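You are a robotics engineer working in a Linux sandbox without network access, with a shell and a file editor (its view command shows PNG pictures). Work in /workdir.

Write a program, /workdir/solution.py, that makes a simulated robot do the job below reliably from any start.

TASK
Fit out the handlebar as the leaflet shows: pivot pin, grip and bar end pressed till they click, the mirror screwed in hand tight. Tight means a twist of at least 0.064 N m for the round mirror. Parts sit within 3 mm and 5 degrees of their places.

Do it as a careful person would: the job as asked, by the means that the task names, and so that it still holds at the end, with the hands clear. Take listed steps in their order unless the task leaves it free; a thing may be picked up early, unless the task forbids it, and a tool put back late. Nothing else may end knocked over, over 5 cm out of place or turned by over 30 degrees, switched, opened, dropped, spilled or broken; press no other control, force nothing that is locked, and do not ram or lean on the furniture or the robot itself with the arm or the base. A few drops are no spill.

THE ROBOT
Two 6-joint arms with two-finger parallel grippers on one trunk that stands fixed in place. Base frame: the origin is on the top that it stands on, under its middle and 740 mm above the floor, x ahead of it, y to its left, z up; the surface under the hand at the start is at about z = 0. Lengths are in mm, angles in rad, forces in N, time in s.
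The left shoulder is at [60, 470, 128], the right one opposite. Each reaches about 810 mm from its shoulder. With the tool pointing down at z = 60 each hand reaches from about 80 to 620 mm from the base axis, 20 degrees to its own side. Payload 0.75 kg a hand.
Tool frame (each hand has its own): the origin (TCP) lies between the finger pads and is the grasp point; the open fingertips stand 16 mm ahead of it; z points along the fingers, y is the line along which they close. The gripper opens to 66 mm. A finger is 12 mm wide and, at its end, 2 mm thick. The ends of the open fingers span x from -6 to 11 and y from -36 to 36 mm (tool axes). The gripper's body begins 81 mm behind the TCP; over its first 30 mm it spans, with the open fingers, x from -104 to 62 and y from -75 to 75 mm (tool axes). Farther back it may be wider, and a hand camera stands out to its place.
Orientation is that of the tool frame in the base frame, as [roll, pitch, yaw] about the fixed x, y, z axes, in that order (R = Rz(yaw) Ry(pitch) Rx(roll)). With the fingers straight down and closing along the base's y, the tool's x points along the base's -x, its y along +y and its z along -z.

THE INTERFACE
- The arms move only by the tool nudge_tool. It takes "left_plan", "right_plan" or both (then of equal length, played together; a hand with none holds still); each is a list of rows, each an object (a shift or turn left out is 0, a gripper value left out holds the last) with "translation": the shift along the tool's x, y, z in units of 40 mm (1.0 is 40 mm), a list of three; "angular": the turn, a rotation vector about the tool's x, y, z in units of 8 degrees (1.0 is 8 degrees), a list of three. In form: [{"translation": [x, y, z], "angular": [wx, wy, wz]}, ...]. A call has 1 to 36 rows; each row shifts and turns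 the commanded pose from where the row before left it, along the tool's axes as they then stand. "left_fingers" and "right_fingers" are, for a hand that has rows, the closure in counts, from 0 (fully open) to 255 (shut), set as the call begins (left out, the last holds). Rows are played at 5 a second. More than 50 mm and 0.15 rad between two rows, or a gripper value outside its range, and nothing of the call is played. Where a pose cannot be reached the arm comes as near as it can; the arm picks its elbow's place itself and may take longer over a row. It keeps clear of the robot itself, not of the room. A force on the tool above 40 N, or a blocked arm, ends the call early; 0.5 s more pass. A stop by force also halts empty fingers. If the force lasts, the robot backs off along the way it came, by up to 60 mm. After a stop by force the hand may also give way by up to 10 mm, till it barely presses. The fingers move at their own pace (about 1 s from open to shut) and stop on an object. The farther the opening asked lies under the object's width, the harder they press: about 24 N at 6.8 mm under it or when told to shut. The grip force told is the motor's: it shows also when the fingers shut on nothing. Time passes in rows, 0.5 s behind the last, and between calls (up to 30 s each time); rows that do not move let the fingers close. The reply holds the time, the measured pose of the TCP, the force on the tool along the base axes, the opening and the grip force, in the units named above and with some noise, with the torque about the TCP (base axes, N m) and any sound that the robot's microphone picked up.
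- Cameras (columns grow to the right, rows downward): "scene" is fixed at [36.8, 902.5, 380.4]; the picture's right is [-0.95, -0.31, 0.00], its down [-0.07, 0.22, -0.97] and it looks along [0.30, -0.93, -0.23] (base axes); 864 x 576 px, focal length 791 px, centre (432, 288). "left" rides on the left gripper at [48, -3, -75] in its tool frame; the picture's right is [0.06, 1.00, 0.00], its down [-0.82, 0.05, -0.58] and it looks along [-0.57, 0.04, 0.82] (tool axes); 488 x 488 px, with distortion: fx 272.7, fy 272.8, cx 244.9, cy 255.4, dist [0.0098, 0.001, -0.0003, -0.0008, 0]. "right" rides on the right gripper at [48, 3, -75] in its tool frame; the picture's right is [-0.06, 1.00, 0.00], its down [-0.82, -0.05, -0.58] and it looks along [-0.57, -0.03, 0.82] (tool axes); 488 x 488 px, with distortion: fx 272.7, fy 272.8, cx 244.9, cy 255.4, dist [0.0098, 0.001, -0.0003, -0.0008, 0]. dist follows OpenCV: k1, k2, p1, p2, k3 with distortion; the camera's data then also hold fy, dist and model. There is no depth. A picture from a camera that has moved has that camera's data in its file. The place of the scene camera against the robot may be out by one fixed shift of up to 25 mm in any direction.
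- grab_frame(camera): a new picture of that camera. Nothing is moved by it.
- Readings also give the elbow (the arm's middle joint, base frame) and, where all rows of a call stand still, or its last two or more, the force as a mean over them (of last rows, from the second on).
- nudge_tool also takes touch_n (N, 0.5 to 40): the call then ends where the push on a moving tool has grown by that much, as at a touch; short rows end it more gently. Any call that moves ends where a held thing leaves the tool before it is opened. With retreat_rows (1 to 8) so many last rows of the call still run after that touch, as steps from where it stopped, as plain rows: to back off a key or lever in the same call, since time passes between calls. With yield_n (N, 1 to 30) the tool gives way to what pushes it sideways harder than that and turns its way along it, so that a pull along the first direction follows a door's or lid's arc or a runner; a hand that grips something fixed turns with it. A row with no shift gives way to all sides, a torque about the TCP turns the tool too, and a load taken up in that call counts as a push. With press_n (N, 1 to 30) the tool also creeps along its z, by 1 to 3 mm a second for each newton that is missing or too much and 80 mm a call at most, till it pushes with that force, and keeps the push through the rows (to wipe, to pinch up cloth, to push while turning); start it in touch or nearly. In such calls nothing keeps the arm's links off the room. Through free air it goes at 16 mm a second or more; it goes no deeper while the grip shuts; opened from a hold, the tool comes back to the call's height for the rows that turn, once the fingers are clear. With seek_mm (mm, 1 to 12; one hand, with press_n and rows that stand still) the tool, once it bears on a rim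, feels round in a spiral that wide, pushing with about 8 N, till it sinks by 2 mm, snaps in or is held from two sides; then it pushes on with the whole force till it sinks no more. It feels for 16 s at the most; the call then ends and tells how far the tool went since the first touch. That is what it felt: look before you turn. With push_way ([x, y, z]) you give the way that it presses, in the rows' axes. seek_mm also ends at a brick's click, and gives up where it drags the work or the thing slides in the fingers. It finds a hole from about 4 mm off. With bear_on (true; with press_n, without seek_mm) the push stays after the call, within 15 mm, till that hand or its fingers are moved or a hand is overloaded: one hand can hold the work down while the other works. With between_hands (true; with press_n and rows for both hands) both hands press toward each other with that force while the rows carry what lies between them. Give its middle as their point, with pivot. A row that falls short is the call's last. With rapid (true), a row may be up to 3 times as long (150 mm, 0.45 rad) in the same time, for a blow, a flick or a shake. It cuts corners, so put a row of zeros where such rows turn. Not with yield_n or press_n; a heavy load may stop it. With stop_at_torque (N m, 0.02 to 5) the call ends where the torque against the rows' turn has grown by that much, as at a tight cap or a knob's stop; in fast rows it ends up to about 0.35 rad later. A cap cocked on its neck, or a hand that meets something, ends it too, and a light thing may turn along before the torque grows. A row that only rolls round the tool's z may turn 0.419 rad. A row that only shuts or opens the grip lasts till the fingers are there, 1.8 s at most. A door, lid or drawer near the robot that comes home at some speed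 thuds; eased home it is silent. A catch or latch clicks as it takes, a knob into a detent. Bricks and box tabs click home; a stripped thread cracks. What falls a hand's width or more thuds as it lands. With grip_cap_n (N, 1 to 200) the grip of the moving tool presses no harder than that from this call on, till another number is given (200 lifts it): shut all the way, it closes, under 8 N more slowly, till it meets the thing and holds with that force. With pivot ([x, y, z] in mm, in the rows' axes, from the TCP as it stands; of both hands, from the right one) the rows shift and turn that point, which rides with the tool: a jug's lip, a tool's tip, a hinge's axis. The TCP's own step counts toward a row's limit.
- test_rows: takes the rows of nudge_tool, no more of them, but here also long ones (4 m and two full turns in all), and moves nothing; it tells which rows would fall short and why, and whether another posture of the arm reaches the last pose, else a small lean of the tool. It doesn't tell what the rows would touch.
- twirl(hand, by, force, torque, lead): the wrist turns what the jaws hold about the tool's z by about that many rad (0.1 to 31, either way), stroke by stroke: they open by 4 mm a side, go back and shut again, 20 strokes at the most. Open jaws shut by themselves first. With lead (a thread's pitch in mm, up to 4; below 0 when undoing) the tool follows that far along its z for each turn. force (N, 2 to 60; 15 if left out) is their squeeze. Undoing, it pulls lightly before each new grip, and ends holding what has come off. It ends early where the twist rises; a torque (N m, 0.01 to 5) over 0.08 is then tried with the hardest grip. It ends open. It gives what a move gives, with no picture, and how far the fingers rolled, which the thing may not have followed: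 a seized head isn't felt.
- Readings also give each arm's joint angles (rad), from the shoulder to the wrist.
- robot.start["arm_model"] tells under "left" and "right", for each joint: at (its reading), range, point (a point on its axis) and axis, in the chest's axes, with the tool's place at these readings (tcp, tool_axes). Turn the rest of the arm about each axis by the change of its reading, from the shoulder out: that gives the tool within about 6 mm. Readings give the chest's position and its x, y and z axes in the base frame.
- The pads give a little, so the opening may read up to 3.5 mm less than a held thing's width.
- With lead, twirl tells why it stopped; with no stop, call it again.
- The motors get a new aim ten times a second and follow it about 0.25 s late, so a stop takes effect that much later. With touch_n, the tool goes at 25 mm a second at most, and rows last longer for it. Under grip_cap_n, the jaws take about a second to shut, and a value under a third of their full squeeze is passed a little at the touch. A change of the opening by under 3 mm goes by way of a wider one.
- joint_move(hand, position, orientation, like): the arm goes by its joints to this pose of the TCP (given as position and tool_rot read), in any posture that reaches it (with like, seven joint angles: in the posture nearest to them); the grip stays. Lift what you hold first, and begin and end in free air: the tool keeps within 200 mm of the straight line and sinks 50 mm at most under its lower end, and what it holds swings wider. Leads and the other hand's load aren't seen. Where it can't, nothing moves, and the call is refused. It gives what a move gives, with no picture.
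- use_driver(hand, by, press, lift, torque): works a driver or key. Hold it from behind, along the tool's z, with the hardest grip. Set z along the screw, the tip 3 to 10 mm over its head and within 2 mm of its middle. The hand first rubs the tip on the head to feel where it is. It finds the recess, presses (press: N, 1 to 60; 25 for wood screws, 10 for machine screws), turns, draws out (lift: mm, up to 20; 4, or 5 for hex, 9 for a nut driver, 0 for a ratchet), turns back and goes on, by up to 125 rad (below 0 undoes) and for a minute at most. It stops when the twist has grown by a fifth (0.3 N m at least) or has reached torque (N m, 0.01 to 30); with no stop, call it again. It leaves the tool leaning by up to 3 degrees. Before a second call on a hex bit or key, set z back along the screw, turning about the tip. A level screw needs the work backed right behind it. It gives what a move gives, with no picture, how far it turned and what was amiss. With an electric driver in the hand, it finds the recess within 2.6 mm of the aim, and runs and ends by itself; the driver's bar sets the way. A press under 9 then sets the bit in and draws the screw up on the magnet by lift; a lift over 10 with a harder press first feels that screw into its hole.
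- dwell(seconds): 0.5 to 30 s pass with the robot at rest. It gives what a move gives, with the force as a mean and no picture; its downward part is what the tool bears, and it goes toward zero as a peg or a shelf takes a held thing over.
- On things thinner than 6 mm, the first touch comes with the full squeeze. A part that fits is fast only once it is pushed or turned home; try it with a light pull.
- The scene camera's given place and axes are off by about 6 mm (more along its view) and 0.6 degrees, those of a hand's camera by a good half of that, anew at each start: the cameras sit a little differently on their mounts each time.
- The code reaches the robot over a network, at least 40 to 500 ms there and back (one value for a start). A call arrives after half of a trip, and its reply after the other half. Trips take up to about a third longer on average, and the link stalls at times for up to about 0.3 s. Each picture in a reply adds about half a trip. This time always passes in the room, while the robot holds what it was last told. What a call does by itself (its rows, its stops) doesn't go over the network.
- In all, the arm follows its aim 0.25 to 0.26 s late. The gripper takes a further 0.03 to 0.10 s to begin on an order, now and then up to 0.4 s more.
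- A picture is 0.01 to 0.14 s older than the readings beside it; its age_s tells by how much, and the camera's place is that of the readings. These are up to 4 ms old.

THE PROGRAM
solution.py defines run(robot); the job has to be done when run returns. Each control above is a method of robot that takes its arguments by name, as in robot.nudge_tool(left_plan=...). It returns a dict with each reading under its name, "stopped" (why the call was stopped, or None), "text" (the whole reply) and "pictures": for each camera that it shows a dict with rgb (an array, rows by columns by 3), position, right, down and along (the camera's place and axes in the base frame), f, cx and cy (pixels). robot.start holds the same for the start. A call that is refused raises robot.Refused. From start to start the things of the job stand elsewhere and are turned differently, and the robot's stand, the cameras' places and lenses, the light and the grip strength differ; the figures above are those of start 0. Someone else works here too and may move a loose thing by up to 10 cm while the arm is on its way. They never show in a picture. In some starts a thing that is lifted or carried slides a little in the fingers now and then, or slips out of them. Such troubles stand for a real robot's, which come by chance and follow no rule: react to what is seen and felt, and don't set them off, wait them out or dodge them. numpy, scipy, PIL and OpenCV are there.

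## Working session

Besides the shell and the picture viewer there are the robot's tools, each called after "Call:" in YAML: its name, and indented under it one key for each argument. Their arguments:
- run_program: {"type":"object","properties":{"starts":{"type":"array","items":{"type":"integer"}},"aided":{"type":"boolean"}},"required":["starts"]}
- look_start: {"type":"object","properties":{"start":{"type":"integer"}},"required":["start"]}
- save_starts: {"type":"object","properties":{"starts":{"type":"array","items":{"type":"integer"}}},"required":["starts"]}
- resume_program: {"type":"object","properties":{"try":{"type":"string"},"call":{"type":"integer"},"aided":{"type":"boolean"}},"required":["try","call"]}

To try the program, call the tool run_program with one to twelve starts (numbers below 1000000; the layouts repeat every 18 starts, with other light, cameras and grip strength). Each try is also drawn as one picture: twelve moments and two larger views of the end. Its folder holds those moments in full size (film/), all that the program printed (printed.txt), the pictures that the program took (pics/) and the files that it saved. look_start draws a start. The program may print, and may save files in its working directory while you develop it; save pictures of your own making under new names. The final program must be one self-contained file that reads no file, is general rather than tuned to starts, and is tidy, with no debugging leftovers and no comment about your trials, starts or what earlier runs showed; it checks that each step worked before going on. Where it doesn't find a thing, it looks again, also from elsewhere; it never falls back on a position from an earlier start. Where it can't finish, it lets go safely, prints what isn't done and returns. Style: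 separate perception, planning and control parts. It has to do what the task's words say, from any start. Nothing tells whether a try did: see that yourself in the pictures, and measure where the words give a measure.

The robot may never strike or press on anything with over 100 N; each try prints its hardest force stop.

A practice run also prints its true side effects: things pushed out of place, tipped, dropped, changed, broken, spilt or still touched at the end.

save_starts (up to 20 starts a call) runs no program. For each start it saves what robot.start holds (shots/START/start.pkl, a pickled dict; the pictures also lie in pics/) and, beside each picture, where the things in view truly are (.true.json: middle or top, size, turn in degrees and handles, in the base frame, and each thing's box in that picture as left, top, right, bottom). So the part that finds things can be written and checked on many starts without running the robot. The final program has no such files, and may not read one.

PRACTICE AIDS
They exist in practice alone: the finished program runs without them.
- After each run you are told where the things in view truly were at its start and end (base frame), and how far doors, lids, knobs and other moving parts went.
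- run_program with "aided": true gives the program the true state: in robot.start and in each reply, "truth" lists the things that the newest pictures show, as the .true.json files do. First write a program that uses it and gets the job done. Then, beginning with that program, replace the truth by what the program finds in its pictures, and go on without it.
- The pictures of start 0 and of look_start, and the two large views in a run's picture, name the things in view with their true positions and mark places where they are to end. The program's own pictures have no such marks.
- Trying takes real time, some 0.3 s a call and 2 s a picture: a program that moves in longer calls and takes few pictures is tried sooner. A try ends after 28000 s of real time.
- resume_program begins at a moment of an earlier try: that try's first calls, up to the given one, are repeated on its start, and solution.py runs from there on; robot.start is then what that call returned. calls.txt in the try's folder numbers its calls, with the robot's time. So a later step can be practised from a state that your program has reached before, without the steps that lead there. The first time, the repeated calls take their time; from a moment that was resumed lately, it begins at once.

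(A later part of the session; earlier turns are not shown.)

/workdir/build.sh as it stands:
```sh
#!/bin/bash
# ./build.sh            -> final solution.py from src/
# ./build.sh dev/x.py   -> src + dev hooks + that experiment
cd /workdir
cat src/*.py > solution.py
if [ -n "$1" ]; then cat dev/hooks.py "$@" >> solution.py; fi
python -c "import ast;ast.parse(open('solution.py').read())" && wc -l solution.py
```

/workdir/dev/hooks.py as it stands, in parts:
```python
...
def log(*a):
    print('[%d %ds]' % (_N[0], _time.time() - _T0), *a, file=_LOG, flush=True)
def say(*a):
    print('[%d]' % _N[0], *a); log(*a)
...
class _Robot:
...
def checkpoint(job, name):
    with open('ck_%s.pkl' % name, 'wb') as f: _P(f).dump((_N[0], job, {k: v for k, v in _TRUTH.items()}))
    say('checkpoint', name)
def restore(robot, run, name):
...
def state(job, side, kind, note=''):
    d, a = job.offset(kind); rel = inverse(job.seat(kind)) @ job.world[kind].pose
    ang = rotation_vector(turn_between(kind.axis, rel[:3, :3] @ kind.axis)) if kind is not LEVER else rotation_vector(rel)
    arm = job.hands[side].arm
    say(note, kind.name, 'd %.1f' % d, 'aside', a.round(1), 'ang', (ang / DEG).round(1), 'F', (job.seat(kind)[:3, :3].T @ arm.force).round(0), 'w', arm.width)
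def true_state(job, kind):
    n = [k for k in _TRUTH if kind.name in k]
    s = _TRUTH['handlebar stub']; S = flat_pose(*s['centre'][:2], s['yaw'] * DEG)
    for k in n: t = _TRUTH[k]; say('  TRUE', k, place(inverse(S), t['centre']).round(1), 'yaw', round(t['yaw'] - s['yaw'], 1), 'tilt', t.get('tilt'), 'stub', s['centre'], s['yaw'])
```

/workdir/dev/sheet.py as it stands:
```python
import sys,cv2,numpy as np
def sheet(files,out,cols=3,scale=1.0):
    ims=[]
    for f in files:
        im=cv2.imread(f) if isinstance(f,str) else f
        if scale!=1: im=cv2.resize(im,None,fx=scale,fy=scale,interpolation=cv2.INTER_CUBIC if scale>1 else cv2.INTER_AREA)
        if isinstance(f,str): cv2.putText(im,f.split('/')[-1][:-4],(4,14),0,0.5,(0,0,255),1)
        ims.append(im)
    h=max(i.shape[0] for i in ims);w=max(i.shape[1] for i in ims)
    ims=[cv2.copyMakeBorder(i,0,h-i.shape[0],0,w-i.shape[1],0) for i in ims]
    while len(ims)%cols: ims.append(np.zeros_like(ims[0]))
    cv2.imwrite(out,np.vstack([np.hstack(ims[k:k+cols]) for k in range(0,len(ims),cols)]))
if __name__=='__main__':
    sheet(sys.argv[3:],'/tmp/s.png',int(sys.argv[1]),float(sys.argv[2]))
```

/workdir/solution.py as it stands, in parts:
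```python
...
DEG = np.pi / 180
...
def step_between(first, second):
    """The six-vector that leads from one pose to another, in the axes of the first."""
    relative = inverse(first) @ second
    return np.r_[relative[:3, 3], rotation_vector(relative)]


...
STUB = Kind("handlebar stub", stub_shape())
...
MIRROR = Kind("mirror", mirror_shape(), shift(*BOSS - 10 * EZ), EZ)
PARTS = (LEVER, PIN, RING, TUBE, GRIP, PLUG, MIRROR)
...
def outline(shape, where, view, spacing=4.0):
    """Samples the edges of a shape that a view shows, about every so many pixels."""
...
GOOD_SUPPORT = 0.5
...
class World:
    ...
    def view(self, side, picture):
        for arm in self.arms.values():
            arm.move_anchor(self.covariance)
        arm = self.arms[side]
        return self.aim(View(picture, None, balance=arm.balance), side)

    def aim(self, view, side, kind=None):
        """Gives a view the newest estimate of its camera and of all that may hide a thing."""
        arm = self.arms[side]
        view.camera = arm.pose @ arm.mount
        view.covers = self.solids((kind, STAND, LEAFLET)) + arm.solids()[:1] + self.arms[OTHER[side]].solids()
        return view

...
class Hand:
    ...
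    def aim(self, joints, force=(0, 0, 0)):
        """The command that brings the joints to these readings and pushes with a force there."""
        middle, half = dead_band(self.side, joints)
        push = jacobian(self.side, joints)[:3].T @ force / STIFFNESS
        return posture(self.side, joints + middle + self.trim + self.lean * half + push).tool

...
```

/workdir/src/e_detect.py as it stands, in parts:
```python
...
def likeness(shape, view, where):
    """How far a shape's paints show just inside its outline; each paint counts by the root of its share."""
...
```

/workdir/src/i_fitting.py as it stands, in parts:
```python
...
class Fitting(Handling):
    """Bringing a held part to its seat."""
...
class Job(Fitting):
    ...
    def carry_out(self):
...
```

```bash
cd /workdir; cat src/i_fitting.py; cat dev/hooks.py; cat dev/lib.py
```

```text
# ======================================================================================
# Skills: fitting the parts
# ======================================================================================

CLICKING = (PIN, GRIP, PLUG)
PRESS_LIMITS = {LEVER: 4, PIN: 24, RING: 8, TUBE: 10, GRIP: 24, PLUG: 28}       # N
WRIST_SWING = 2.75
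SCREW_GRIP, TIGHT_TWIST = 16.0, 0.2     # N and N m


def across(kind, angle):
    """A direction square to a part's axis, in the axes of its seat."""
    return rotation(kind.axis * angle) @ np.roll(kind.axis, 1)


class Fitting(Handling):
    """Bringing a held part to its seat."""

    def tool_at(self, side, kind, distance, aside=(0, 0, 0)):
        target = self.seat(kind) @ shift(*kind.axis * distance + aside)
        return tool_for(kind, target, self.world[kind].local, self.hands[side].pose)

    def push(self, kind, force):
        return -force * self.seat(kind)[:3, :3] @ kind.axis

    def advance(self, side, kind, distance, force=0.0, aside=(0, 0, 0), pace=4.0):
        """Moves a held part along its axis, pushing with a force; gives how far from its seat it got."""
        self.hands[side].line(self.tool_at(side, kind, distance, aside), pace, force=self.push(kind, force))
        return self.offset(kind)[0]

    def watch(self, side, kind):
        """Refits a held part with both cameras, allowing for more and more slip."""
        for slip in (0.3, 4, 12):
            self.allow_slip(kind, slip, 1.5 * slip)
            if self.look([side, OTHER[side]], kind):
                return
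        raise Setback(f"the {kind.name} is not seen in the hand")

    def post_observer(self, side, kind):
        """Puts the free hand's camera where it sees a part go in, clear of the working hand."""
        hand, (mouth, tip) = self.hands[side], MOUTHS[kind]
        around = np.vstack([np.eye(3), -np.eye(3)]) * 14
        points = place(self.seat(kind), tip + kind.axis * (mouth + 12) + around)
        tools = [self.tool_at(side, kind, distance) for distance in np.linspace(0, mouth, int(mouth / 50) + 2)]
        tools = tools[0] @ rolls(kind, 8) if kind is MIRROR else tools + [tools[0] @ shift(z=-HOVER)]
        stroke = [solid for tool in tools for solid in arm_solids(side, tool, hand.arm.width)[:2]]
        if not self.go_to_see(OTHER[side], points, (130, 160, 200, 250), [kind], stroke, height=25,
                              unlike=[self.eye(side)]):
            self.park(OTHER[side])

    def present(self, side, kind):
        """Brings a held part before its seat, where the cameras of both hands see it."""
        hand = self.hands[side]
        for _ in range(3):
            in_hand = self.world[kind].local
            plan = plan_mating(side, kind, self.seat(kind), in_hand, self.way_in(kind), hand.arm.width + 8,
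                               self.world.solids([kind]), least=-2.5)
            if plan is None:
                self.lay_down(side, kind)
                raise Setback(f"the {kind.name} cannot be fitted as it is held")
            goal = plan[0] @ shift(*kind.axis * self.way_in(kind)[2]) @ inverse(in_hand)
            self.travel(side, goal @ spin(EZ, (kind is MIRROR) * (-WRIST_SWING - hand.joints_for(goal)[5])))
            self.post_observer(side, kind)
            self.allow_slip(kind, 2, 3)
            self.watch(side, kind)
            if distance_between(in_hand, self.world[kind].local) < 25:
                return

    def line_up(self, side, kind, aside):
        """Sets the part's leading end a little before the mouth, that far off the axis."""
        hand, (mouth, tip) = self.hands[side], MOUTHS[kind]
        for _ in range(3):
            far = self.offset(kind)[0] > mouth + 12 or np.linalg.norm(self.offset(kind)[1] - aside) > 3
            goal = self.tool_at(side, kind, mouth + (9 if far else 3), aside)
            if distance_between(hand.pose, goal) > 4:
                hand.line(goal, pace=6)
            if not far:
                hand.settle(goal, self.seat(kind) @ shift(*tip + kind.axis * mouth), 0.55 + kind.axis)
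            self.watch(side, kind)
            if not far and np.linalg.norm(self.offset(kind)[1] - aside) < 0.9:
                return

    def wiggle(self, side, kind, aside):
        """Feels round for the mouth under a light push."""
        distance = self.offset(kind)[0] - 1
        angles = np.linspace(0, 5 * np.pi, 22)
        path = [self.tool_at(side, kind, distance, aside + across(kind, angle) * (1 + angle / 5)) for angle in angles]
        hand = self.hands[side]
        self.rig.play({hand: hand.aims_along([*path, self.tool_at(side, kind, distance)], self.push(kind, 2.5))})

    def enter(self, side, kind):
        """Gets the part's leading end in, by tries round the spot where the mouth is seen."""
        mouth = MOUTHS[kind][0]
        for attempt in range(5):
            aside = across(kind, attempt * np.pi / 2) * 1.4 * (attempt > 0)
            self.line_up(side, kind, aside)
            if self.advance(side, kind, mouth - 5, 1.5, aside) > mouth - 3.5:
                self.wiggle(side, kind, aside)
                self.advance(side, kind, mouth - 6, 2.5)
            self.allow_slip(kind, 1, 1)
            self.watch(side, kind)
            if self.entered(kind):
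                return
            self.advance(side, kind, mouth + 5)
        raise Setback(f"the {kind.name} does not go in")

    def drive(self, side, kind):
        """Pushes an entered part home, harder wherever it sticks, till it clicks or stops."""
        end, force = self.way_in(kind)[0] if kind is RING else 0, 2.0
        distance = self.offset(kind)[0]
        while force <= PRESS_LIMITS[kind] and distance > -6:
            stride = 3 if force > 4 else 16 if distance > 45 else 7
            goal = max(distance - stride, end - 0.5)
            before, distance = distance, self.advance(side, kind, goal, force, pace=stride / 2)
            if "snap" in self.rig.heard or kind not in CLICKING and distance < end + 0.8:
                return
            if before - distance < 1:
                force += 2 if kind is LEVER else 4
            elif distance > 6:
                force = max(force - 2, 2)

    def tap_ring(self, side):
        """Pushes the ring the last of its way with the fingers narrowed to either side of the bar."""
        hand, seat, width = self.hands[side], self.seat(RING), 27
        back = inverse(seat)
        fingers = place(back @ hand.pose, hand_balls(width)[:, :3])
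        lead = fingers[np.linalg.norm(fingers[:, 1:], axis=1) < 18.5, 0].min() - 2.5
        start = hand.pose
        before, home = (seat @ shift(distance - lead) @ back @ start for distance in (self.offset(RING)[0] + 7, -0.5))
        hand.line(before, pace=6)
        hand.grip(width)
        hand.line(home, pace=3, force=self.push(RING, 2.5))
        hand.line(seat @ shift(6) @ back @ home, pace=6)
        hand.grip(50)
        self.world.put(RING, seat @ shift(1), spread([2.5, 1, 1], 2), self.world[STUB])

    def turn_mirror(self, side, angle, force=0.0):
        """Turns the held mirror clockwise about the boss, a little at a time; True once it is tight."""
        hand, seat = self.hands[side], self.seat(MIRROR)
        start, width = self.tool_at(side, MIRROR, self.offset(MIRROR)[0]), hand.arm.width
        marks = np.linspace(0, angle, int(angle / (0.3 if self.offset(MIRROR)[0] < 1.3 else 0.8)) + 2)
        for first, last in zip(marks, marks[1:]):
            hand.follow([seat @ spin(EZ, -turn) @ inverse(seat) @ start for turn in np.linspace(first, last, 5)],
                        pace=28, force=self.push(MIRROR, force))
            if abs(hand.arm.torque[2]) > TIGHT_TWIST or hand.arm.width > width + 2:
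                return True
        return False

    def regrip_mirror(self, side):
        """Lets the mirror stand, turns the wrist back over it and takes it again."""
        hand, body = self.hands[side], self.world[MIRROR]
        self.let_go(side, MIRROR, self.world[STUB])
        over = shift(z=62)
        hold = min(holds(MIRROR), key=lambda hold: abs(hand.joints_for(body.pose @ hold.tool)[5] + 1.3))
        above = over @ hand.pose
        hand.follow([*straight_path(hand.pose, above), *joint_path(side, above, over @ body.pose @ hold.tool)], pace=28)
        self.stand_mirror()
        if not (self.look([side, OTHER[side]], MIRROR) and self.entered(MIRROR)):
            raise Setback("the mirror does not stand in the boss")
        hand.line(body.pose @ hold.tool)
        hand.grip(0, SCREW_GRIP)
        if abs(hand.arm.width - hold.width) > 3.5:
            raise Setback("the fingers missed the mirror")
        self.world.put(MIRROR, body.pose, spread(1, 1), hand.arm)

    def stand_mirror(self):
        """Takes the mirror to be upright in the boss, as deep and turned as far as it was last known."""
        seat = self.seat(MIRROR)
        turn = spin(EZ, yaw_of(inverse(seat) @ self.world[MIRROR].pose))
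        self.world.put(MIRROR, seat @ shift(z=self.offset(MIRROR)[0]) @ turn, spread([0.5, 0.5, 1.2], [1, 1, 5]),
                       self.world[STUB])

    def screw_in(self, side):
        hand = self.hands[side]
        for stroke in range(16):
            if self.turn_mirror(side, WRIST_SWING - hand.arm.joints[5], 0 if stroke else 3):
                self.rig.heard += "tight"
                return
            self.regrip_mirror(side)
        raise Setback("the mirror does not get tight")


# ======================================================================================
# The job
# ======================================================================================

WORKERS = {LEVER: "left", PIN: "left", RING: "right", TUBE: "right", GRIP: "right", PLUG: "right", MIRROR: "left"}
TRIES = 6


class Job(Fitting):
    def __init__(self, robot):
        super().__init__(robot)
        self.fast = set()       # the parts that have clicked or are tight

    def find_loose_parts(self):
        for kind in (LEVER, PIN):
            if not self.world[kind].known:
                self.find(kind, self.last_seen[kind])

    def prepare_stub(self):
        self.arrange_stub()

    def fitted(self, kind):
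        distance, aside = self.offset(kind)
        placed = abs(distance) < 2.2 and np.linalg.norm(aside) < 2.5 and self.slant(kind) < 5 * DEG
        return kind in self.fast and self.entered(kind) or placed and kind not in (*CLICKING, MIRROR)

    def fit(self, kind):
        side, hand = WORKERS[kind], self.hands[WORKERS[kind]]
        if not self.held(side):
            self.locate(side, kind)
            if self.fitted(kind):
                return
            self.take(side, kind)
            if not self.entered(kind):
                hand.line(shift(z=35) @ hand.pose, pace=8)
        self.rig.heard = ""
        if not self.entered(kind):
            self.present(side, kind)
            self.enter(side, kind)
        if kind is MIRROR:
            self.screw_in(side)
        else:
            self.drive(side, kind)
        if "snap" in self.rig.heard or "tight" in self.rig.heard:
            self.fast.add(kind)
        self.let_go(side, kind, self.world[STUB])
        if kind is RING:
            self.tap_ring(side)
        self.draw_back(side, 62 if kind is MIRROR else HOVER)
        self.world.loosen(kind, spread(2 * kind.axis, 0))
        if not (self.look([side, OTHER[side]], kind) and self.fitted(kind)):
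            raise Setback(f"the {kind.name} is not home")

    def recover(self):
        """Brings the hands and the belief back into a state from which a step can start again."""
        self.rig.call("dwell", seconds=1.5)
        for side, hand in self.hands.items():
            for kind in self.held(side):
                if hand.arm.width < 0.5 * holds(kind)[0].width:
                    self.last_seen[kind] = self.world[kind].pose[:3, 3]
                    self.world.forget(kind)
                elif not self.entered(kind):
                    self.advance(side, kind, self.way_in(kind)[2]) if self.near_seat(kind) else hand.relax()
            if not self.held(side) and hand.arm.width < OPEN - 3:
                hand.grip(hand.arm.width + 10)
                self.draw_back(side, 25)

    def near_seat(self, kind):
        distance, aside = self.offset(kind)
        return -6 < distance < self.way_in(kind)[2] and np.linalg.norm(aside) < 10

    def attempt(self, name, step):
        for tried in range(TRIES):
            try:
                if tried:
                    self.recover()
                step()
                return True
            except Setback as setback:
                print(f"{name}: {setback}")
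        return False

    def clear_hands(self):
        for side in SHOULDERS:
            for kind in self.held(side):
                if self.entered(kind):
                    self.let_go(side, kind, self.world[STUB])
                    self.draw_back(side)
                else:
                    self.lay_down(side, kind)
            self.park(side)

    def carry_out(self):
        steps = [("find the stub and the boards", self.survey), ("find the loose parts", self.find_loose_parts),
                 ("turn the stub to the arms", self.prepare_stub)]
        steps += [(f"fit the {kind.name}", functools.partial(self.fit, kind)) for kind in PARTS]
        while steps and self.attempt(*steps[0]):
            steps.pop(0)
        if not self.attempt("clear the hands", self.clear_hands):
            steps.append(("clear the hands", None))
        print("Not done: " + "; ".join(name for name, _ in steps) if steps else "The handlebar is fitted out.")


def run(robot):
    Job(robot).carry_out()
# ---------------- development hooks (never part of the final program) ----------------
import os, pickle, time as _time, io
np.set_printoptions(suppress=True, linewidth=200, precision=2)
_LOG = open('log.txt', 'w'); _N = [0]; _T0 = _time.time(); _TRUTH = {}
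def log(*a):
    print('[%d %ds]' % (_N[0], _time.time() - _T0), *a, file=_LOG, flush=True)
def say(*a):
    print('[%d]' % _N[0], *a); log(*a)
_USUAL = tuple(a + b for a in ('left_', 'right_') for b in ('position', 'tool_rot', 'wrist_force', 'torque', 'gripper_width', 'finger_force', 'joint angles', 'elbow', 'mean force')) + ('time_s', 'chest', 'left joints allow', 'right joints allow')
class _Robot:
    def __init__(s, robot): s._r = robot; s.start = robot.start; s.Refused = robot.Refused; _note(robot.start)
    def __getattr__(s, name):
        def f(**kw):
            r = getattr(s._r, name)(**kw); _N[0] += 1; _note(r)
            extra = [l for l in r['text'].splitlines() if not l.startswith(_USUAL) and l.strip()] if name != 'grab_frame' else []
            keys = {k: v for k, v in r.items() if not k.startswith(_USUAL) and k not in ('text', 'pictures', 'truth') and v is not None}
            if extra or (keys and name != 'grab_frame'): say('REPLY', name, extra or keys)
            return r
        return f
def _note(r):
    for t in r.get('truth') or []: _TRUTH[t['name']] = t
_NAMES = {'handlebar stub': STUB, 'lever board': LEVER_BOARD, 'grip board': GRIP_BOARD}
def put_truth(w):
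    T = _TRUTH
    for n, k in _NAMES.items():
        if n in T: w.put(k, flat_pose(*T[n]['centre'][:2], T[n]['yaw'] * DEG), flat_spread(1, .5))
    for k, (b, p) in HOLDERS.items():
        if w[b].known: w.put(k, w[b].pose @ p, spread(1, .7), w[b])
    if 'pivot pin' in T: w.put(PIN, shift(*T['pivot pin']['centre']), spread([2, 2, .7], .2))
    if 'brake lever' in T:
        t = T['brake lever']; w.put(LEVER, flat_pose(*t['centre'][:2], t['yaw'] * DEG, t['centre'][2]) @ shift(-73, -14, 0), spread([3, 3, 2], [2 + t['tilt'] * .7, 1.5 + t['tilt'] * .3, 1.5]))
    if 'handlebar leaflet' in T:
        t = T['handlebar leaflet']; w.put(LEAFLET, flat_pose(*t['centre'][:2], (t['yaw'] + 90) * DEG) @ shift(-96.5), flat_spread(3, 1))
def truth_of(*words):
    return [(t['name'], t['centre'], t.get('yaw'), t.get('tilt')) for n, t in _TRUTH.items() if any(w in n for w in words)]
os.makedirs('ov', exist_ok=True)
_view, _observe = World.view, World.observe
def _my_view(self, side, picture):
    v = _view(self, side, picture); v.tag = '%03d_%s' % (_N[0], side[0]); v.picture = picture
    v.overlay = cv2.resize((255 * (np.clip(v.rgb[..., ::-1], 0, 255) / 255) ** .75).astype('uint8'), None, fx=2, fy=2, interpolation=cv2.INTER_CUBIC); v.k = 0
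    cv2.imwrite('ov/%s.jpg' % v.tag, v.overlay); _dump(v, self, side)
    return v
def _dump(v, w, side):
    pickle.dump(dict(side=side, picture={k: x for k, x in v.picture.items() if k != 'rgb'}, balance=w.arms[side].balance, mount=w.arms[side].mount,
                     arms={s: (a.pose, a.width, a.reading) for s, a in w.arms.items()}, bodies={k.name: b.pose for k, b in w.bodies.items() if b.known}), open('ov/%s.pkl' % v.tag, 'wb'))
def _my_observe(self, view, side, kind, *a, **kw):
    rel = lambda: inverse(self.arms[side].pose) @ self[kind].pose
    before = rel(); fit = _observe(self, view, side, kind, *a, **kw)
    if fit.count:
        d = step_between(before, rel()); (kind in PARTS or kind is STUB) and log('  see', view.tag, kind.name, 'sup %.2f n %d' % (fit.support, fit.count), 'moved', d[:3].round(1), (d[3:] / DEG).round(1))
        e = outline(kind.shape, fit.pose, (self.aim(view, side, kind), view)[1], 3.0) if 0 else None
        self.aim(view, side, kind); e = outline(kind.shape, self[kind].pose, view, 3.0)
        colour = [(0, 255, 255), (255, 0, 255), (0, 255, 0), (0, 128, 255), (255, 255, 0)][view.k % 5] if fit.support >= GOOD_SUPPORT else (0, 0, 255); view.k += 1
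        for u in (view.pixels(place(self[kind].pose, e.points)) + .5) * 2 - .5: cv2.circle(view.overlay, tuple(np.round(u * 16).astype(int)), 12, colour, -1, cv2.LINE_AA, 4)
        cv2.imwrite('ov/%s.jpg' % view.tag, view.overlay); _dump(view, self, side)
    return fit
World.view, World.observe = _my_view, _my_observe
class _P(pickle.Pickler):
    def persistent_id(s, o):
        if isinstance(o, Kind): return ('kind', o.name)
        if isinstance(o, _Robot): return ('robot', 0)
        if isinstance(o, type) and globals().get(o.__name__) is o: return ('class', o.__name__)
def checkpoint(job, name):
    with open('ck_%s.pkl' % name, 'wb') as f: _P(f).dump((_N[0], job, {k: v for k, v in _TRUTH.items()}))
    say('checkpoint', name)
def restore(robot, run, name):
    class U(pickle.Unpickler):
        def persistent_load(s, p):
            if p[0] == 'kind': return next(k for k in globals().values() if isinstance(k, Kind) and k.name == p[1])
            return robot if p[0] == 'robot' else globals()[p[1]]
    _N[0], job, T = U(open('/workdir/runs/%s/ck_%s.pkl' % (run, name), 'rb')).load(); _TRUTH.update(T)
    for a in job.world.arms.values():
        was = a.reading; a.take(robot.start); log('restore diff', step_between(was, a.reading))
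    return job
_settle = Hand.settle
def _my_settle(self, goal, point=None, *a, **kw):
    n = _N[0]; e0 = step_between(goal, self.pose); ok = _settle(self, goal, point, *a, **kw); e = step_between(goal, self.pose)
    log('  settle', self.side, ok, _N[0] - n, 'from', e0[:3].round(1), (e0[3:] / DEG).round(1), 'to', e[:3].round(1), (e[3:] / DEG).round(1), 'trim', (self.trim * 1e3).round(1)); return ok
Hand.settle = _my_settle

_DATA = []
_play = Rig.play
def _my_play(self, aims, **o):
    try: _play(self, aims, **o)
    finally:
        for h in aims:
            if h.command_known: _DATA.append((h.side, h.command, h.arm.reading, h.arm.force, h.arm.torque))
        pickle.dump(_DATA, open('joints.pkl', 'wb'))
Rig.play = _my_play
def state(job, side, kind, note=''):
    d, a = job.offset(kind); rel = inverse(job.seat(kind)) @ job.world[kind].pose
    ang = rotation_vector(turn_between(kind.axis, rel[:3, :3] @ kind.axis)) if kind is not LEVER else rotation_vector(rel)
    arm = job.hands[side].arm
    say(note, kind.name, 'd %.1f' % d, 'aside', a.round(1), 'ang', (ang / DEG).round(1), 'F', (job.seat(kind)[:3, :3].T @ arm.force).round(0), 'w', arm.width)
def true_state(job, kind):
    n = [k for k in _TRUTH if kind.name in k]
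    s = _TRUTH['handlebar stub']; S = flat_pose(*s['centre'][:2], s['yaw'] * DEG)
    for k in n: t = _TRUTH[k]; say('  TRUE', k, place(inverse(S), t['centre']).round(1), 'yaw', round(t['yaw'] - s['yaw'], 1), 'tilt', t.get('tilt'), 'stub', s['centre'], s['yaw'])
import sys,pickle,json,time,glob; sys.path.insert(0,'/workdir/dev')
for _f in sorted(glob.glob('/workdir/src/*.py')): exec(compile(open(_f).read(),_f,'exec'))
from sheet import sheet
from scipy.optimize import least_squares
cv2.setNumThreads(1)
np.set_printoptions(suppress=True,linewidth=200,precision=2)
class NS:
    def __init__(s,P): s.__dict__.update(P)
def draw(view,items,scale=2,crop=None,gamma=.75):
    im=(255*(np.clip(view.rgb[...,::-1],0,255)/255)**gamma).astype('uint8')
    im=cv2.resize(im,None,fx=scale,fy=scale,interpolation=cv2.INTER_CUBIC); allp=[]
    for k,(shape,where) in enumerate(items):
        e=outline(shape,where,view,3.0); px=view.pixels(place(where,e.points)); allp.append(px)
        for u in (px+.5)*scale-.5: cv2.circle(im,tuple(np.round(u*16).astype(int)),12,[(0,255,255),(255,0,255),(0,255,0),(0,128,255),(255,255,0)][k%5],-1,cv2.LINE_AA,4)
    if crop:
        px=np.vstack(allp); c=(px.min(0)+px.max(0))/2 if len(px) else np.array([244,244])
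        if not np.isscalar(crop): c=view.pixels(np.array(crop[1],float)); crop=crop[0]
        a=np.clip(c-crop/2,0,view.size-crop).astype(int)*scale; im=im[a[1]:a[1]+crop*scale,a[0]:a[0]+crop*scale]
    return im
def load_start(s): return pickle.load(open(f'/workdir/shots/{s}/start.pkl','rb'))
def truth(s):
    T={}
    for f in glob.glob(f'/workdir/shots/{s}/pics/*.true.json'): T.update({t['name']:t for t in json.load(open(f))['things']})
    return T
def labels(view,items):
    """per-pixel name of the nearest piece's (kind,paint)"""
    ys,xs=np.mgrid[0:488,0:488]; rays=view.rays(np.c_[xs.ravel(),ys.ravel()]); eye=view.camera[:3,3]
    best=np.full(len(rays),1e9); lab=np.zeros(len(rays),int); names=[None]
    for name,shape,where in items:
        back=inverse(where); e=place(back,eye); R=rays@back[:3,:3].T; Rn=R/np.linalg.norm(R,axis=1)[:,None]
        for pc in shape:
            c=pc.centre-e; near=np.flatnonzero(np.linalg.norm(c)**2-np.maximum(Rn@c,0)**2<pc.radius**2)
            st=pc.planes[:,:3]@e+pc.planes[:,3]; sl=R[near]@pc.planes[:,:3].T; cut=-st/np.where(abs(sl)<1e-9,1e-9,sl)
            en=np.where(sl<0,cut,0).max(1,initial=0); lv=np.where(sl>=0,cut,1e9).min(1,initial=1e9); hit=(en<lv)&(en<best[near])
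            names.append((name,pc.paint)); best[near[hit]]=en[hit]; lab[near[hit]]=len(names)-1
    return lab.reshape(488,488),names
TN={'handlebar stub':STUB,'lever board':LEVER_BOARD,'grip board':GRIP_BOARD}
def put_truth(w,T):
    for n,k in TN.items():
        if n in T: w.put(k,flat_pose(*T[n]['centre'][:2],T[n]['yaw']*DEG),flat_spread(3,1))
    for k,(b,p) in HOLDERS.items():
        if w[b].known: w.put(k,w[b].pose@p,spread(1,.7),w[b])
    if 'pivot pin' in T: w.put(PIN,shift(*T['pivot pin']['centre']),spread([3,3,.7],.2))
    if 'brake lever' in T:
        t=T['brake lever']; w.put(LEVER,flat_pose(*t['centre'][:2],t['yaw']*DEG,t['centre'][2])@shift(-73,-14,0),spread([3,3,2],[2+t['tilt']*.7,1.5+t['tilt']*.3,1.5]))
    if 'handlebar leaflet' in T:
        t=T['handlebar leaflet']; w.put(LEAFLET,flat_pose(*t['centre'][:2],(t['yaw']+90)*DEG)@shift(-96.5),flat_spread(3,1))
def load_ck(run,name):
    class U(pickle.Unpickler):
        def persistent_load(s,p):
            if p[0]=='kind': return next(k for k in globals().values() if isinstance(k,Kind) and k.name==p[1])
            return None if p[0]=='robot' else globals()[p[1]]
    return U(open('/workdir/runs/%s/ck_%s.pkl'%(run,name),'rb')).load()[1]
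KINDS={k.name:k for k in list(globals().values()) if isinstance(k,Kind)}
def load_view(run,tag,start_n=0):
    """a logged view (ov/TAG.pkl) with its picture from pics/"""
    d=pickle.load(open(f'/workdir/runs/{run}/ov/{tag}.pkl','rb')); pic=dict(d['picture'])
    import PIL.Image
    f=d.get('file')
    if f is None:
        c=[g for g in sorted(glob.glob(f'/workdir/runs/{run}/pics/*_{d["side"]}.json')) if np.allclose(json.load(open(g))['position'],pic['position'],atol=.06)]
        f=c[0][:-5]+'.png'
    pic['rgb']=np.array(PIL.Image.open(f).convert('RGB'))
    a=d['arms'][d['side']]; v=View(pic,a[0]@d['mount'],balance=d['balance'])
    v.covers=[(gripper_shape(round(a[1])),a[0])]; v.bodies=d['bodies']; v.arms=d['arms']; v.side=d['side']
    return v
def survey_views(s,run='021'):
    st,data,T=pickle.load(open(glob.glob(f'/workdir/runs/{run}*_start{s}/survey.pkl')[0],'rb'))
    w=World(st); steps=[(st,{k:st['pictures'][k] for k in SHOULDERS})]+data
    return w,steps,T
def ortho(view,z=0,x=(-100,900),y=(-800,700),mm=2.5):
    X,Y=np.meshgrid(np.arange(x[1],x[0],-mm),np.arange(y[1],y[0],-mm),indexing='ij'); P=np.dstack([X,Y,np.full(X.shape,z)])
    loc=place(inverse(view.camera),P); px=view.project(loc); im=view.sample(view.rgb,px); im[loc[...,2]<20]=0
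    return np.clip(im,0,255).astype('uint8')[...,::-1]
```

```bash
cd /workdir; python - <<'E'
import re
s=open('dev/hooks.py').read()
s=s.replace("('time_s', 'chest', 'left joints allow', 'right joints allow')","('time_s', 'chest', 'left joints allow', 'right joints allow', 'head pan', 'hardest press', 'stops so far')")
s=s.replace("if extra or (keys and name != 'grab_frame'): say('REPLY', name, extra or keys)","if extra: say('REPLY', name, str(extra)[:200])\n            if name != 'grab_frame': log('   call', name, 'L', r['left_position'], r['left_wrist_force'], r['left_gripper_width'], 'R', r['right_position'], r['right_wrist_force'], r['right_gripper_width'], 't', r['time_s'])")
s=s.replace("""        d = step_between(before, rel()); (kind in PARTS or kind is STUB) and log('  see', view.tag, kind.name, 'sup %.2f n %d' % (fit.support, fit.count), 'moved', d[:3].round(1), (d[3:] / DEG).round(1))
        e = outline(kind.shape, fit.pose, (self.aim(view, side, kind), view)[1], 3.0) if 0 else None
""","""        d = step_between(before, rel()); (kind in PARTS or kind is STUB or not fit.taken or np.abs(d[:3]).max() > 4) and log('  see', view.tag, kind.name, 'OK' if fit.taken else 'NO', 'sup %.2f n %d like %.2f' % (fit.support, fit.count, likeness(kind.shape, view, fit.pose)), 'S' * int(fit.searched), 'moved', d[:3].round(1), (d[3:] / DEG).round(1))
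""")
s=s.replace("if fit.support >= GOOD_SUPPORT else (0, 0, 255)","if fit.taken else (0, 0, 255)")
s=s.replace("    say('checkpoint', name)","    log('checkpoint', name)")
s=s.replace("    say(note, kind.name, 'd %.1f'","    log(note, kind.name, 'd %.1f'")
open('dev/hooks.py','w').write(s)
E
cat > dev/full.py <<'E'
# full run with logging
import traceback
def _wrap(cls, name, after=None):
    f = getattr(cls, name)
    def g(self, *a, **k):
        short = [x.name if isinstance(x, Kind) else x for x in a if isinstance(x, (Kind, str, int, float))]
        log('>', name, *short); t = _time.process_time()
        r = f(self, *a, **k)
        if after: after(self, r, *a, **k)
        return r
    setattr(cls, name, g)
def _st(note): return lambda self, r, side, kind, *a, **k: state(self, side, kind, note + ' %s' % (np.round(a[:2], 1) if note == 'adv' else ''))
for _n in ('survey', 'overview', 'check_stub', 'find', 'confirm', 'locate', 'park'): _wrap(Looking if _n != 'park' else Moving, _n)
for _n in ('hover', 'take', 'let_go', 'lay_down', 'arrange_stub', 'slide_stub', 'draw_back'): _wrap(Handling, _n)
for _n in ('present', 'post_observer', 'line_up', 'enter', 'drive', 'tap_ring', 'regrip_mirror', 'screw_in'): _wrap(Fitting, _n)
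_wrap(Job, 'recover')
_adv, _watch, _wig, _turn = Fitting.advance, Fitting.watch, Fitting.wiggle, Fitting.turn_mirror
def _my_adv(self, side, kind, distance, force=0.0, *a, **k):
    r = _adv(self, side, kind, distance, force, *a, **k); state(self, side, kind, 'adv to %.1f f %.0f' % (distance, force)); return r
def _my_watch(self, side, kind): _watch(self, side, kind); state(self, side, kind, 'watched')
def _my_wig(self, side, kind, *a): say('wiggle', kind.name); _wig(self, side, kind, *a); state(self, side, kind, 'wiggled')
def _my_turn(self, side, *a, **k):
    r = _turn(self, side, *a, **k); state(self, side, MIRROR, 'turned %s %s tz %s' % (np.round(a, 2), r, self.hands[side].arm.torque)); return r
Fitting.advance, Fitting.watch, Fitting.wiggle, Fitting.turn_mirror = _my_adv, _my_watch, _my_wig, _my_turn
_sight = sightings
def sightings(world, view, side, kind):
    r = _sight(world, view, side, kind); log('  sightings', getattr(view, 'tag', ''), kind.name, [(round(s.merit, 2), s.spot[:2, 3].round(), RESTS[kind].index(s.rest)) for s in r[:3]]); return r
_attempt = Job.attempt
def _my_attempt(self, name, step):
    if name in _DONE: return True
    ok = _attempt(self, name, step); _DONE.append(name) if ok else 0; self._done = list(_DONE)
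    kind = next((k for k in PARTS if name.endswith(k.name)), None)
    say('STEP', name, ok, 'sim %d s cpu %d s' % (self.rig.reply['time_s'], _time.process_time()))
    if kind and _TRUTH: true_state(self, kind)
    checkpoint(self, '%d' % len(_DONE))
    if _STOP and name.endswith(_STOP): raise SystemExit
    return ok
Job.attempt = _my_attempt
_DONE = []; _STOP = None; _RESUME = None
_print = print
def print(*a, **k):
    _print(*a, **k)
    if not k and not str(a[0]).startswith('['): log('PRINT', *a)
def run(robot):
    robot = _Robot(robot)
    job = restore(robot, *_RESUME) if _RESUME else Job(robot)
    _DONE[:] = getattr(job, '_done', [])
    try: job.carry_out()
    except SystemExit: pass
    except Exception: say(traceback.format_exc()[-1500:])
E
./build.sh dev/full.py; python -m pyflakes solution.py 2>/dev/null | head; cat runs/021*start1/printed.txt | head -20
```

```text
2485 solution.py
[1] REPLY joint_move ['head pan, tilt: [0.077, 1.119]']
[2] REPLY nudge_tool ['head pan, tilt: [0.077, 1.119]']
[3] REPLY joint_move ['head pan, tilt: [0.077, 1.119]']
[4] REPLY nudge_tool ['head pan, tilt: [0.077, 1.119]']
[5] REPLY dwell ['head pan, tilt: [0.077, 1.119]']
[8] REPLY nudge_tool ['head pan, tilt: [0.077, 1.119]']
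[9] REPLY nudge_tool ['the right upper arm leant on something, up to 47 N', 'head pan, tilt: [0.077, 1.119]', 'hardest press of base, trunk or arm so far: 42 N', 'stops so far: 1', 'stopped in row 9 (right hand): the arm was blocked (upper arm on something outside); the commanded pose is now the measured one']
[9] right 200 a move ended early (stopped in row 9 (right hand): the arm was blocked (upper arm on something outside); the commanded pose is now the measured one)
[10] REPLY dwell ['head pan, tilt: [0.077, 1.119]', 'hardest press of base, trunk or arm so far: 42 N', 'stops so far: 1']
[13] REPLY nudge_tool ['head pan, tilt: [0.077, 1.119]', 'hardest press of base, trunk or arm so far: 42 N', 'stops so far: 1']
[14] REPLY joint_move ['head pan, tilt: [0.077, 1.119]', 'hardest press of base, trunk or arm so far: 42 N', 'stops so far: 1']
[15] REPLY nudge_tool ['head pan, tilt: [0.077, 1.119]', 'hardest press of base, trunk or arm so far: 42 N', 'stops so far: 1']
[16] REPLY dwell ['head pan, tilt: [0.077, 1.119]', 'hardest press of base, trunk or arm so far: 42 N', 'stops so far: 1']
[19] REPLY nudge_tool ['head pan, tilt: [0.077, 1.119]', 'hardest press of base, trunk or arm so far: 42 N', 'stops so far: 1']
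[20] REPLY nudge_tool ['head pan, tilt: [0.077, 1.119]', 'hardest press of base, trunk or arm so far: 42 N', 'stops so far: 1']
[21] REPLY dwell ['head pan, tilt: [0.077, 1.119]', 'hardest press of base, trunk or arm so far: 42 N', 'stops so far: 1']
```

```bash
cd /workdir; cat > dev/names.py <<'E'
"""undefined / unused names in a file"""
import ast,builtins,sys,re,symtable
src=open(sys.argv[1]).read(); tree=ast.parse(src)
top=symtable.symtable(src,'x','exec'); defined={s.get_name() for s in top.get_symbols() if s.is_assigned() or s.is_imported() or s.is_namespace()}
used=set()
def walk(t):
    for s in t.get_symbols():
        if s.is_referenced() and (s.is_global() or t is top):
            used.add(s.get_name())
            if s.get_name() not in defined and not hasattr(builtins,s.get_name()): print('UNDEFINED',s.get_name(),'in',t.get_name())
        if t.get_type()=='function' and s.is_local() and not s.is_referenced() and not s.get_name().startswith(('_','.')) and s.get_name()!='self' and not any(s.get_name() in [x.get_name() for x in c.get_symbols()] for c in t.get_children()): print('unused local',s.get_name(),'in',t.get_name())
    for c in t.get_children(): walk(c)
walk(top)
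print('unused globals',sorted(defined-used-{'run'}))
attrs={n.attr for n in ast.walk(tree) if isinstance(n,ast.Attribute)}
print('unused methods',[f.name for c in tree.body if isinstance(c,ast.ClassDef) for f in c.body if isinstance(f,ast.FunctionDef) and f.name not in attrs and not f.name.startswith('__')])
print('long lines',[i+1 for i,l in enumerate(src.splitlines()) if len(l)>120])
E
cat src/*.py > /tmp/all.py; python dev/names.py /tmp/all.py
```

```text
unused local inward in box
unused local z in prism
unused local paint in bent_rod
unused local options in bent_rod
unused local angles in bent_rod
unused local without in solids
unused local total in template
unused local inner in likeness
unused local home in exits
unused local overlap in pinches
unused local width in pinches
unused local tilts in pinches
unused local best_tilt in pinches
unused local flip_cost in pinches
unused local turn in pinches
unused local pad in pinches
unused local kind in rolls
unused local upright in vantages
unused local covers in plan_vantage
unused local in_hand in plan_mating
unused local corners in paths
unused local first in play
unused local side in held
unused local views in look
unused local views in survey
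unused local hand in post_observer
unused local aside in wiggle
unused local seat in turn_mirror
unused local start in turn_mirror
unused globals ['BAR_RADIUS']
unused methods []
long lines [1078, 1335, 1480, 1484, 1488, 1508, 1515, 1696]
```

Call:
run_program:
  starts: [10,0,3]
  aided: true

```text
start 10: the program ran to its end; ended at 331 s after 128 calls; force stops 0; side effects: none; picture: runs/022_start10/film.png
truly, at the start (base frame, mm): handlebar stub middle [328.0, -48.0, 57.0], turned -90.0 degrees; brake lever middle [141.0, 172.0, 6.0], turned -70.0 degrees; blue thrust ring middle [181.0, -341.0, 30.0], turned -35.0 degrees; throttle tube middle [271.0, -372.0, 31.0], turned -53.0 degrees; pivot pin middle [453.0, 64.0, 17.0], turned 176.0 degrees; hand grip middle [351.0, -343.0, 35.0], turned 118.0 degrees; red bar end middle [215.0, -437.0, 29.0], turned 110.0 degrees; round mirror middle [387.0, 296.0, 95.0], turned -89.0 degrees; lever board middle [301.0, 294.0, 17.0], turned -89.0 degrees; grip board middle [290.0, -365.0, 12.0], turned -70.0 degrees; teal t-shirt middle [213.0, 732.0, 40.0], its own corners (two of the hem, then the upper outer ends) [[278.0, 752.0, 6.0], [266.0, 762.0, 6.0], [298.0, 727.0, 5.0], [249.0, 847.0, 44.0]], the middle of its top edge [165.0, 764.0, 80.0], 12% lying open; washing basket middle [343.0, 734.0, 43.0], turned -90.0 degrees; teal t-shirt middle [465.0, 742.0, 38.0], its own corners (two of the hem, then the upper outer ends) [[337.0, 791.0, 6.0], [407.0, 634.0, 6.0], [484.0, 661.0, 18.0], [428.0, 795.0, 5.0]], the middle of its top edge [508.0, 660.0, 8.0], 13% lying open
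truly, at the end (base frame, mm): handlebar stub middle [266.0, -18.0, 57.0], turned -91.0 degrees; brake lever middle [322.0, -28.0, 15.0], turned -65.0 degrees; blue thrust ring middle [181.0, -341.0, 30.0], turned -35.0 degrees; throttle tube middle [271.0, -372.0, 31.0], turned -53.0 degrees; pivot pin middle [453.0, 64.0, 17.0], turned 176.0 degrees; hand grip middle [351.0, -343.0, 35.0], turned 118.0 degrees; red bar end middle [215.0, -437.0, 29.0], turned 110.0 degrees; round mirror middle [387.0, 296.0, 95.0], turned -89.0 degrees; grip board middle [290.0, -365.0, 12.0], turned -70.0 degrees; lever board middle [301.0, 294.0, 17.0], turned -89.0 degrees; teal t-shirt middle [213.0, 732.0, 40.0], its own corners (two of the hem, then the upper outer ends) [[278.0, 752.0, 6.0], [266.0, 762.0, 6.0], [298.0, 727.0, 5.0], [249.0, 847.0, 44.0]], the middle of its top edge [165.0, 764.0, 80.0], 12% lying open; washing basket middle [343.0, 734.0, 43.0], turned -90.0 degrees
[12] STEP find the stub and the boards True sim 27 s cpu 15 s
[30] STEP find the loose parts True sim 86 s cpu 45 s
[48] STEP turn the stub to the arms True sim 127 s cpu 50 s
[77] wiggle brake lever
fit the brake lever: the brake lever is not home
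fit the brake lever: no way to take the brake lever
fit the brake lever: no way to take the brake lever
fit the brake lever: no way to take the brake lever
fit the brake lever: no way to take the brake lever
fit the brake lever: no way to take the brake lever
[125] STEP fit the brake lever False sim 315 s cpu 93 s
[125]   TRUE brake lever [ 9.  56.2 15. ] yaw 26.0 tilt 17 stub [266.0, -18.0, 57.0] -91.0
[128] STEP clear the hands True sim 331 s cpu 94 s
Not done: fit the brake lever; fit the pivot pin; fit the thrust ring; fit the throttle tube; fit the hand grip; fit the bar end; fit the mirror

start 0: the program ran to its end; ended at 239 s after 105 calls; force stops 0; side effects: none; picture: runs/022_start0/film.png
truly, at the start (base frame, mm): handlebar stub middle [308.0, -34.0, 57.0], turned 89.0 degrees; brake lever middle [171.0, 174.0, 6.0], turned 118.0 degrees; blue thrust ring middle [230.0, -299.0, 30.0], turned -61.0 degrees; throttle tube middle [297.0, -367.0, 31.0], turned -80.0 degrees; pivot pin middle [323.0, 168.0, 17.0], turned 3.0 degrees; hand grip middle [381.0, -376.0, 35.0], turned 91.0 degrees; red bar end middle [217.0, -400.0, 29.0], turned 83.0 degrees; round mirror middle [384.0, 302.0, 95.0], turned -77.0 degrees; grip board middle [317.0, -370.0, 12.0], turned -97.0 degrees; lever board middle [300.0, 283.0, 17.0], turned -77.0 degrees; teal t-shirt middle [465.0, 742.0, 38.0], its own corners (two of the hem, then the upper outer ends) [[337.0, 791.0, 6.0], [407.0, 634.0, 6.0], [484.0, 661.0, 18.0], [428.0, 795.0, 5.0]], the middle of its top edge [508.0, 660.0, 8.0], 13% lying open; washing basket middle [343.0, 734.0, 43.0], turned -90.0 degrees; teal t-shirt middle [213.0, 732.0, 40.0], its own corners (two of the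 hem, then the upper outer ends) [[278.0, 752.0, 6.0], [266.0, 762.0, 6.0], [298.0, 727.0, 5.0], [249.0, 847.0, 44.0]], the middle of its top edge [165.0, 764.0, 80.0], 12% lying open
truly, at the end (base frame, mm): handlebar stub middle [263.0, -50.0, 57.0], turned -77.0 degrees; brake lever middle [174.0, 174.0, 6.0], turned 118.0 degrees; blue thrust ring middle [230.0, -299.0, 30.0], turned -61.0 degrees; throttle tube middle [297.0, -367.0, 31.0], turned -80.0 degrees; pivot pin middle [323.0, 168.0, 17.0], turned 3.0 degrees; hand grip middle [381.0, -376.0, 35.0], turned 91.0 degrees; red bar end middle [217.0, -400.0, 29.0], turned 83.0 degrees; round mirror middle [385.0, 303.0, 95.0], turned -77.0 degrees; grip board middle [317.0, -370.0, 12.0], turned -97.0 degrees; lever board middle [302.0, 284.0, 17.0], turned -77.0 degrees
[12] STEP find the stub and the boards True sim 25 s cpu 16 s
[24] STEP find the loose parts True sim 62 s cpu 36 s
[64] STEP turn the stub to the arms True sim 158 s cpu 50 s
fit the brake lever: the fingers missed the brake lever
fit the brake lever: no way to take the brake lever
fit the brake lever: no way to take the brake lever
fit the brake lever: no way to take the brake lever
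fit the brake lever: no way to take the brake lever
fit the brake lever: no way to take the brake lever
[103] STEP fit the brake lever False sim 227 s cpu 68 s
[103]   TRUE brake lever [-238.3  -36.3    6. ] yaw 195.0 tilt 1 stub [263.0, -50.0, 57.0] -77.0
[105] STEP clear the hands True sim 239 s cpu 68 s
Not done: fit the brake lever; fit the pivot pin; fit the thrust ring; fit the throttle tube; fit the hand grip; fit the bar end; fit the mirror

start 3: the program ran to its end; ended at 124 s after 46 calls; force stops 0; side effects: none; picture: runs/022_start3/film.png
truly, at the start (base frame, mm): handlebar stub middle [291.0, -20.0, 57.0], turned -164.0 degrees; brake lever middle [160.0, 159.0, 6.0], turned -169.0 degrees; blue thrust ring middle [229.0, -300.0, 30.0], turned -50.0 degrees; throttle tube middle [309.0, -353.0, 31.0], turned -68.0 degrees; hand grip middle [393.0, -345.0, 35.0], turned 103.0 degrees; red bar end middle [237.0, -402.0, 29.0], turned 95.0 degrees; round mirror middle [415.0, 339.0, 95.0], turned -84.0 degrees; grip board middle [329.0, -352.0, 12.0], turned -85.0 degrees; handlebar leaflet middle [598.0, 33.0, 133.0], turned -90.0 degrees; lever board middle [329.0, 330.0, 17.0], turned -84.0 degrees
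truly, at the end (base frame, mm): handlebar stub middle [291.0, -20.0, 57.0], turned -164.0 degrees; brake lever middle [160.0, 159.0, 6.0], turned -169.0 degrees; blue thrust ring middle [229.0, -300.0, 30.0], turned -50.0 degrees; throttle tube middle [309.0, -353.0, 31.0], turned -68.0 degrees; pivot pin middle [193.0, 236.0, 17.0], turned -119.0 degrees; hand grip middle [393.0, -345.0, 35.0], turned 103.0 degrees; red bar end middle [237.0, -402.0, 29.0], turned 95.0 degrees; round mirror middle [415.0, 339.0, 95.0], turned -84.0 degrees; grip board middle [329.0, -352.0, 12.0], turned -85.0 degrees; lever board middle [329.0, 330.0, 17.0], turned -84.0 degrees
[12] STEP find the stub and the boards True sim 25 s cpu 17 s
[39] STEP find the loose parts True sim 100 s cpu 54 s
turn the stub to the arms: no way to hold the stub
turn the stub to the arms: no way to hold the stub
turn the stub to the arms: no way to hold the stub
turn the stub to the arms: no way to hold the stub
turn the stub to the arms: no way to hold the stub
turn the stub to the arms: no way to hold the stub
[44] STEP turn the stub to the arms False sim 114 s cpu 57 s
[46] STEP clear the hands True sim 124 s cpu 58 s
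Not done: turn the stub to the arms; fit the brake lever; fit the pivot pin; fit the thrust ring; fit the throttle tube; fit the hand grip; fit the bar end; fit the mirror
```

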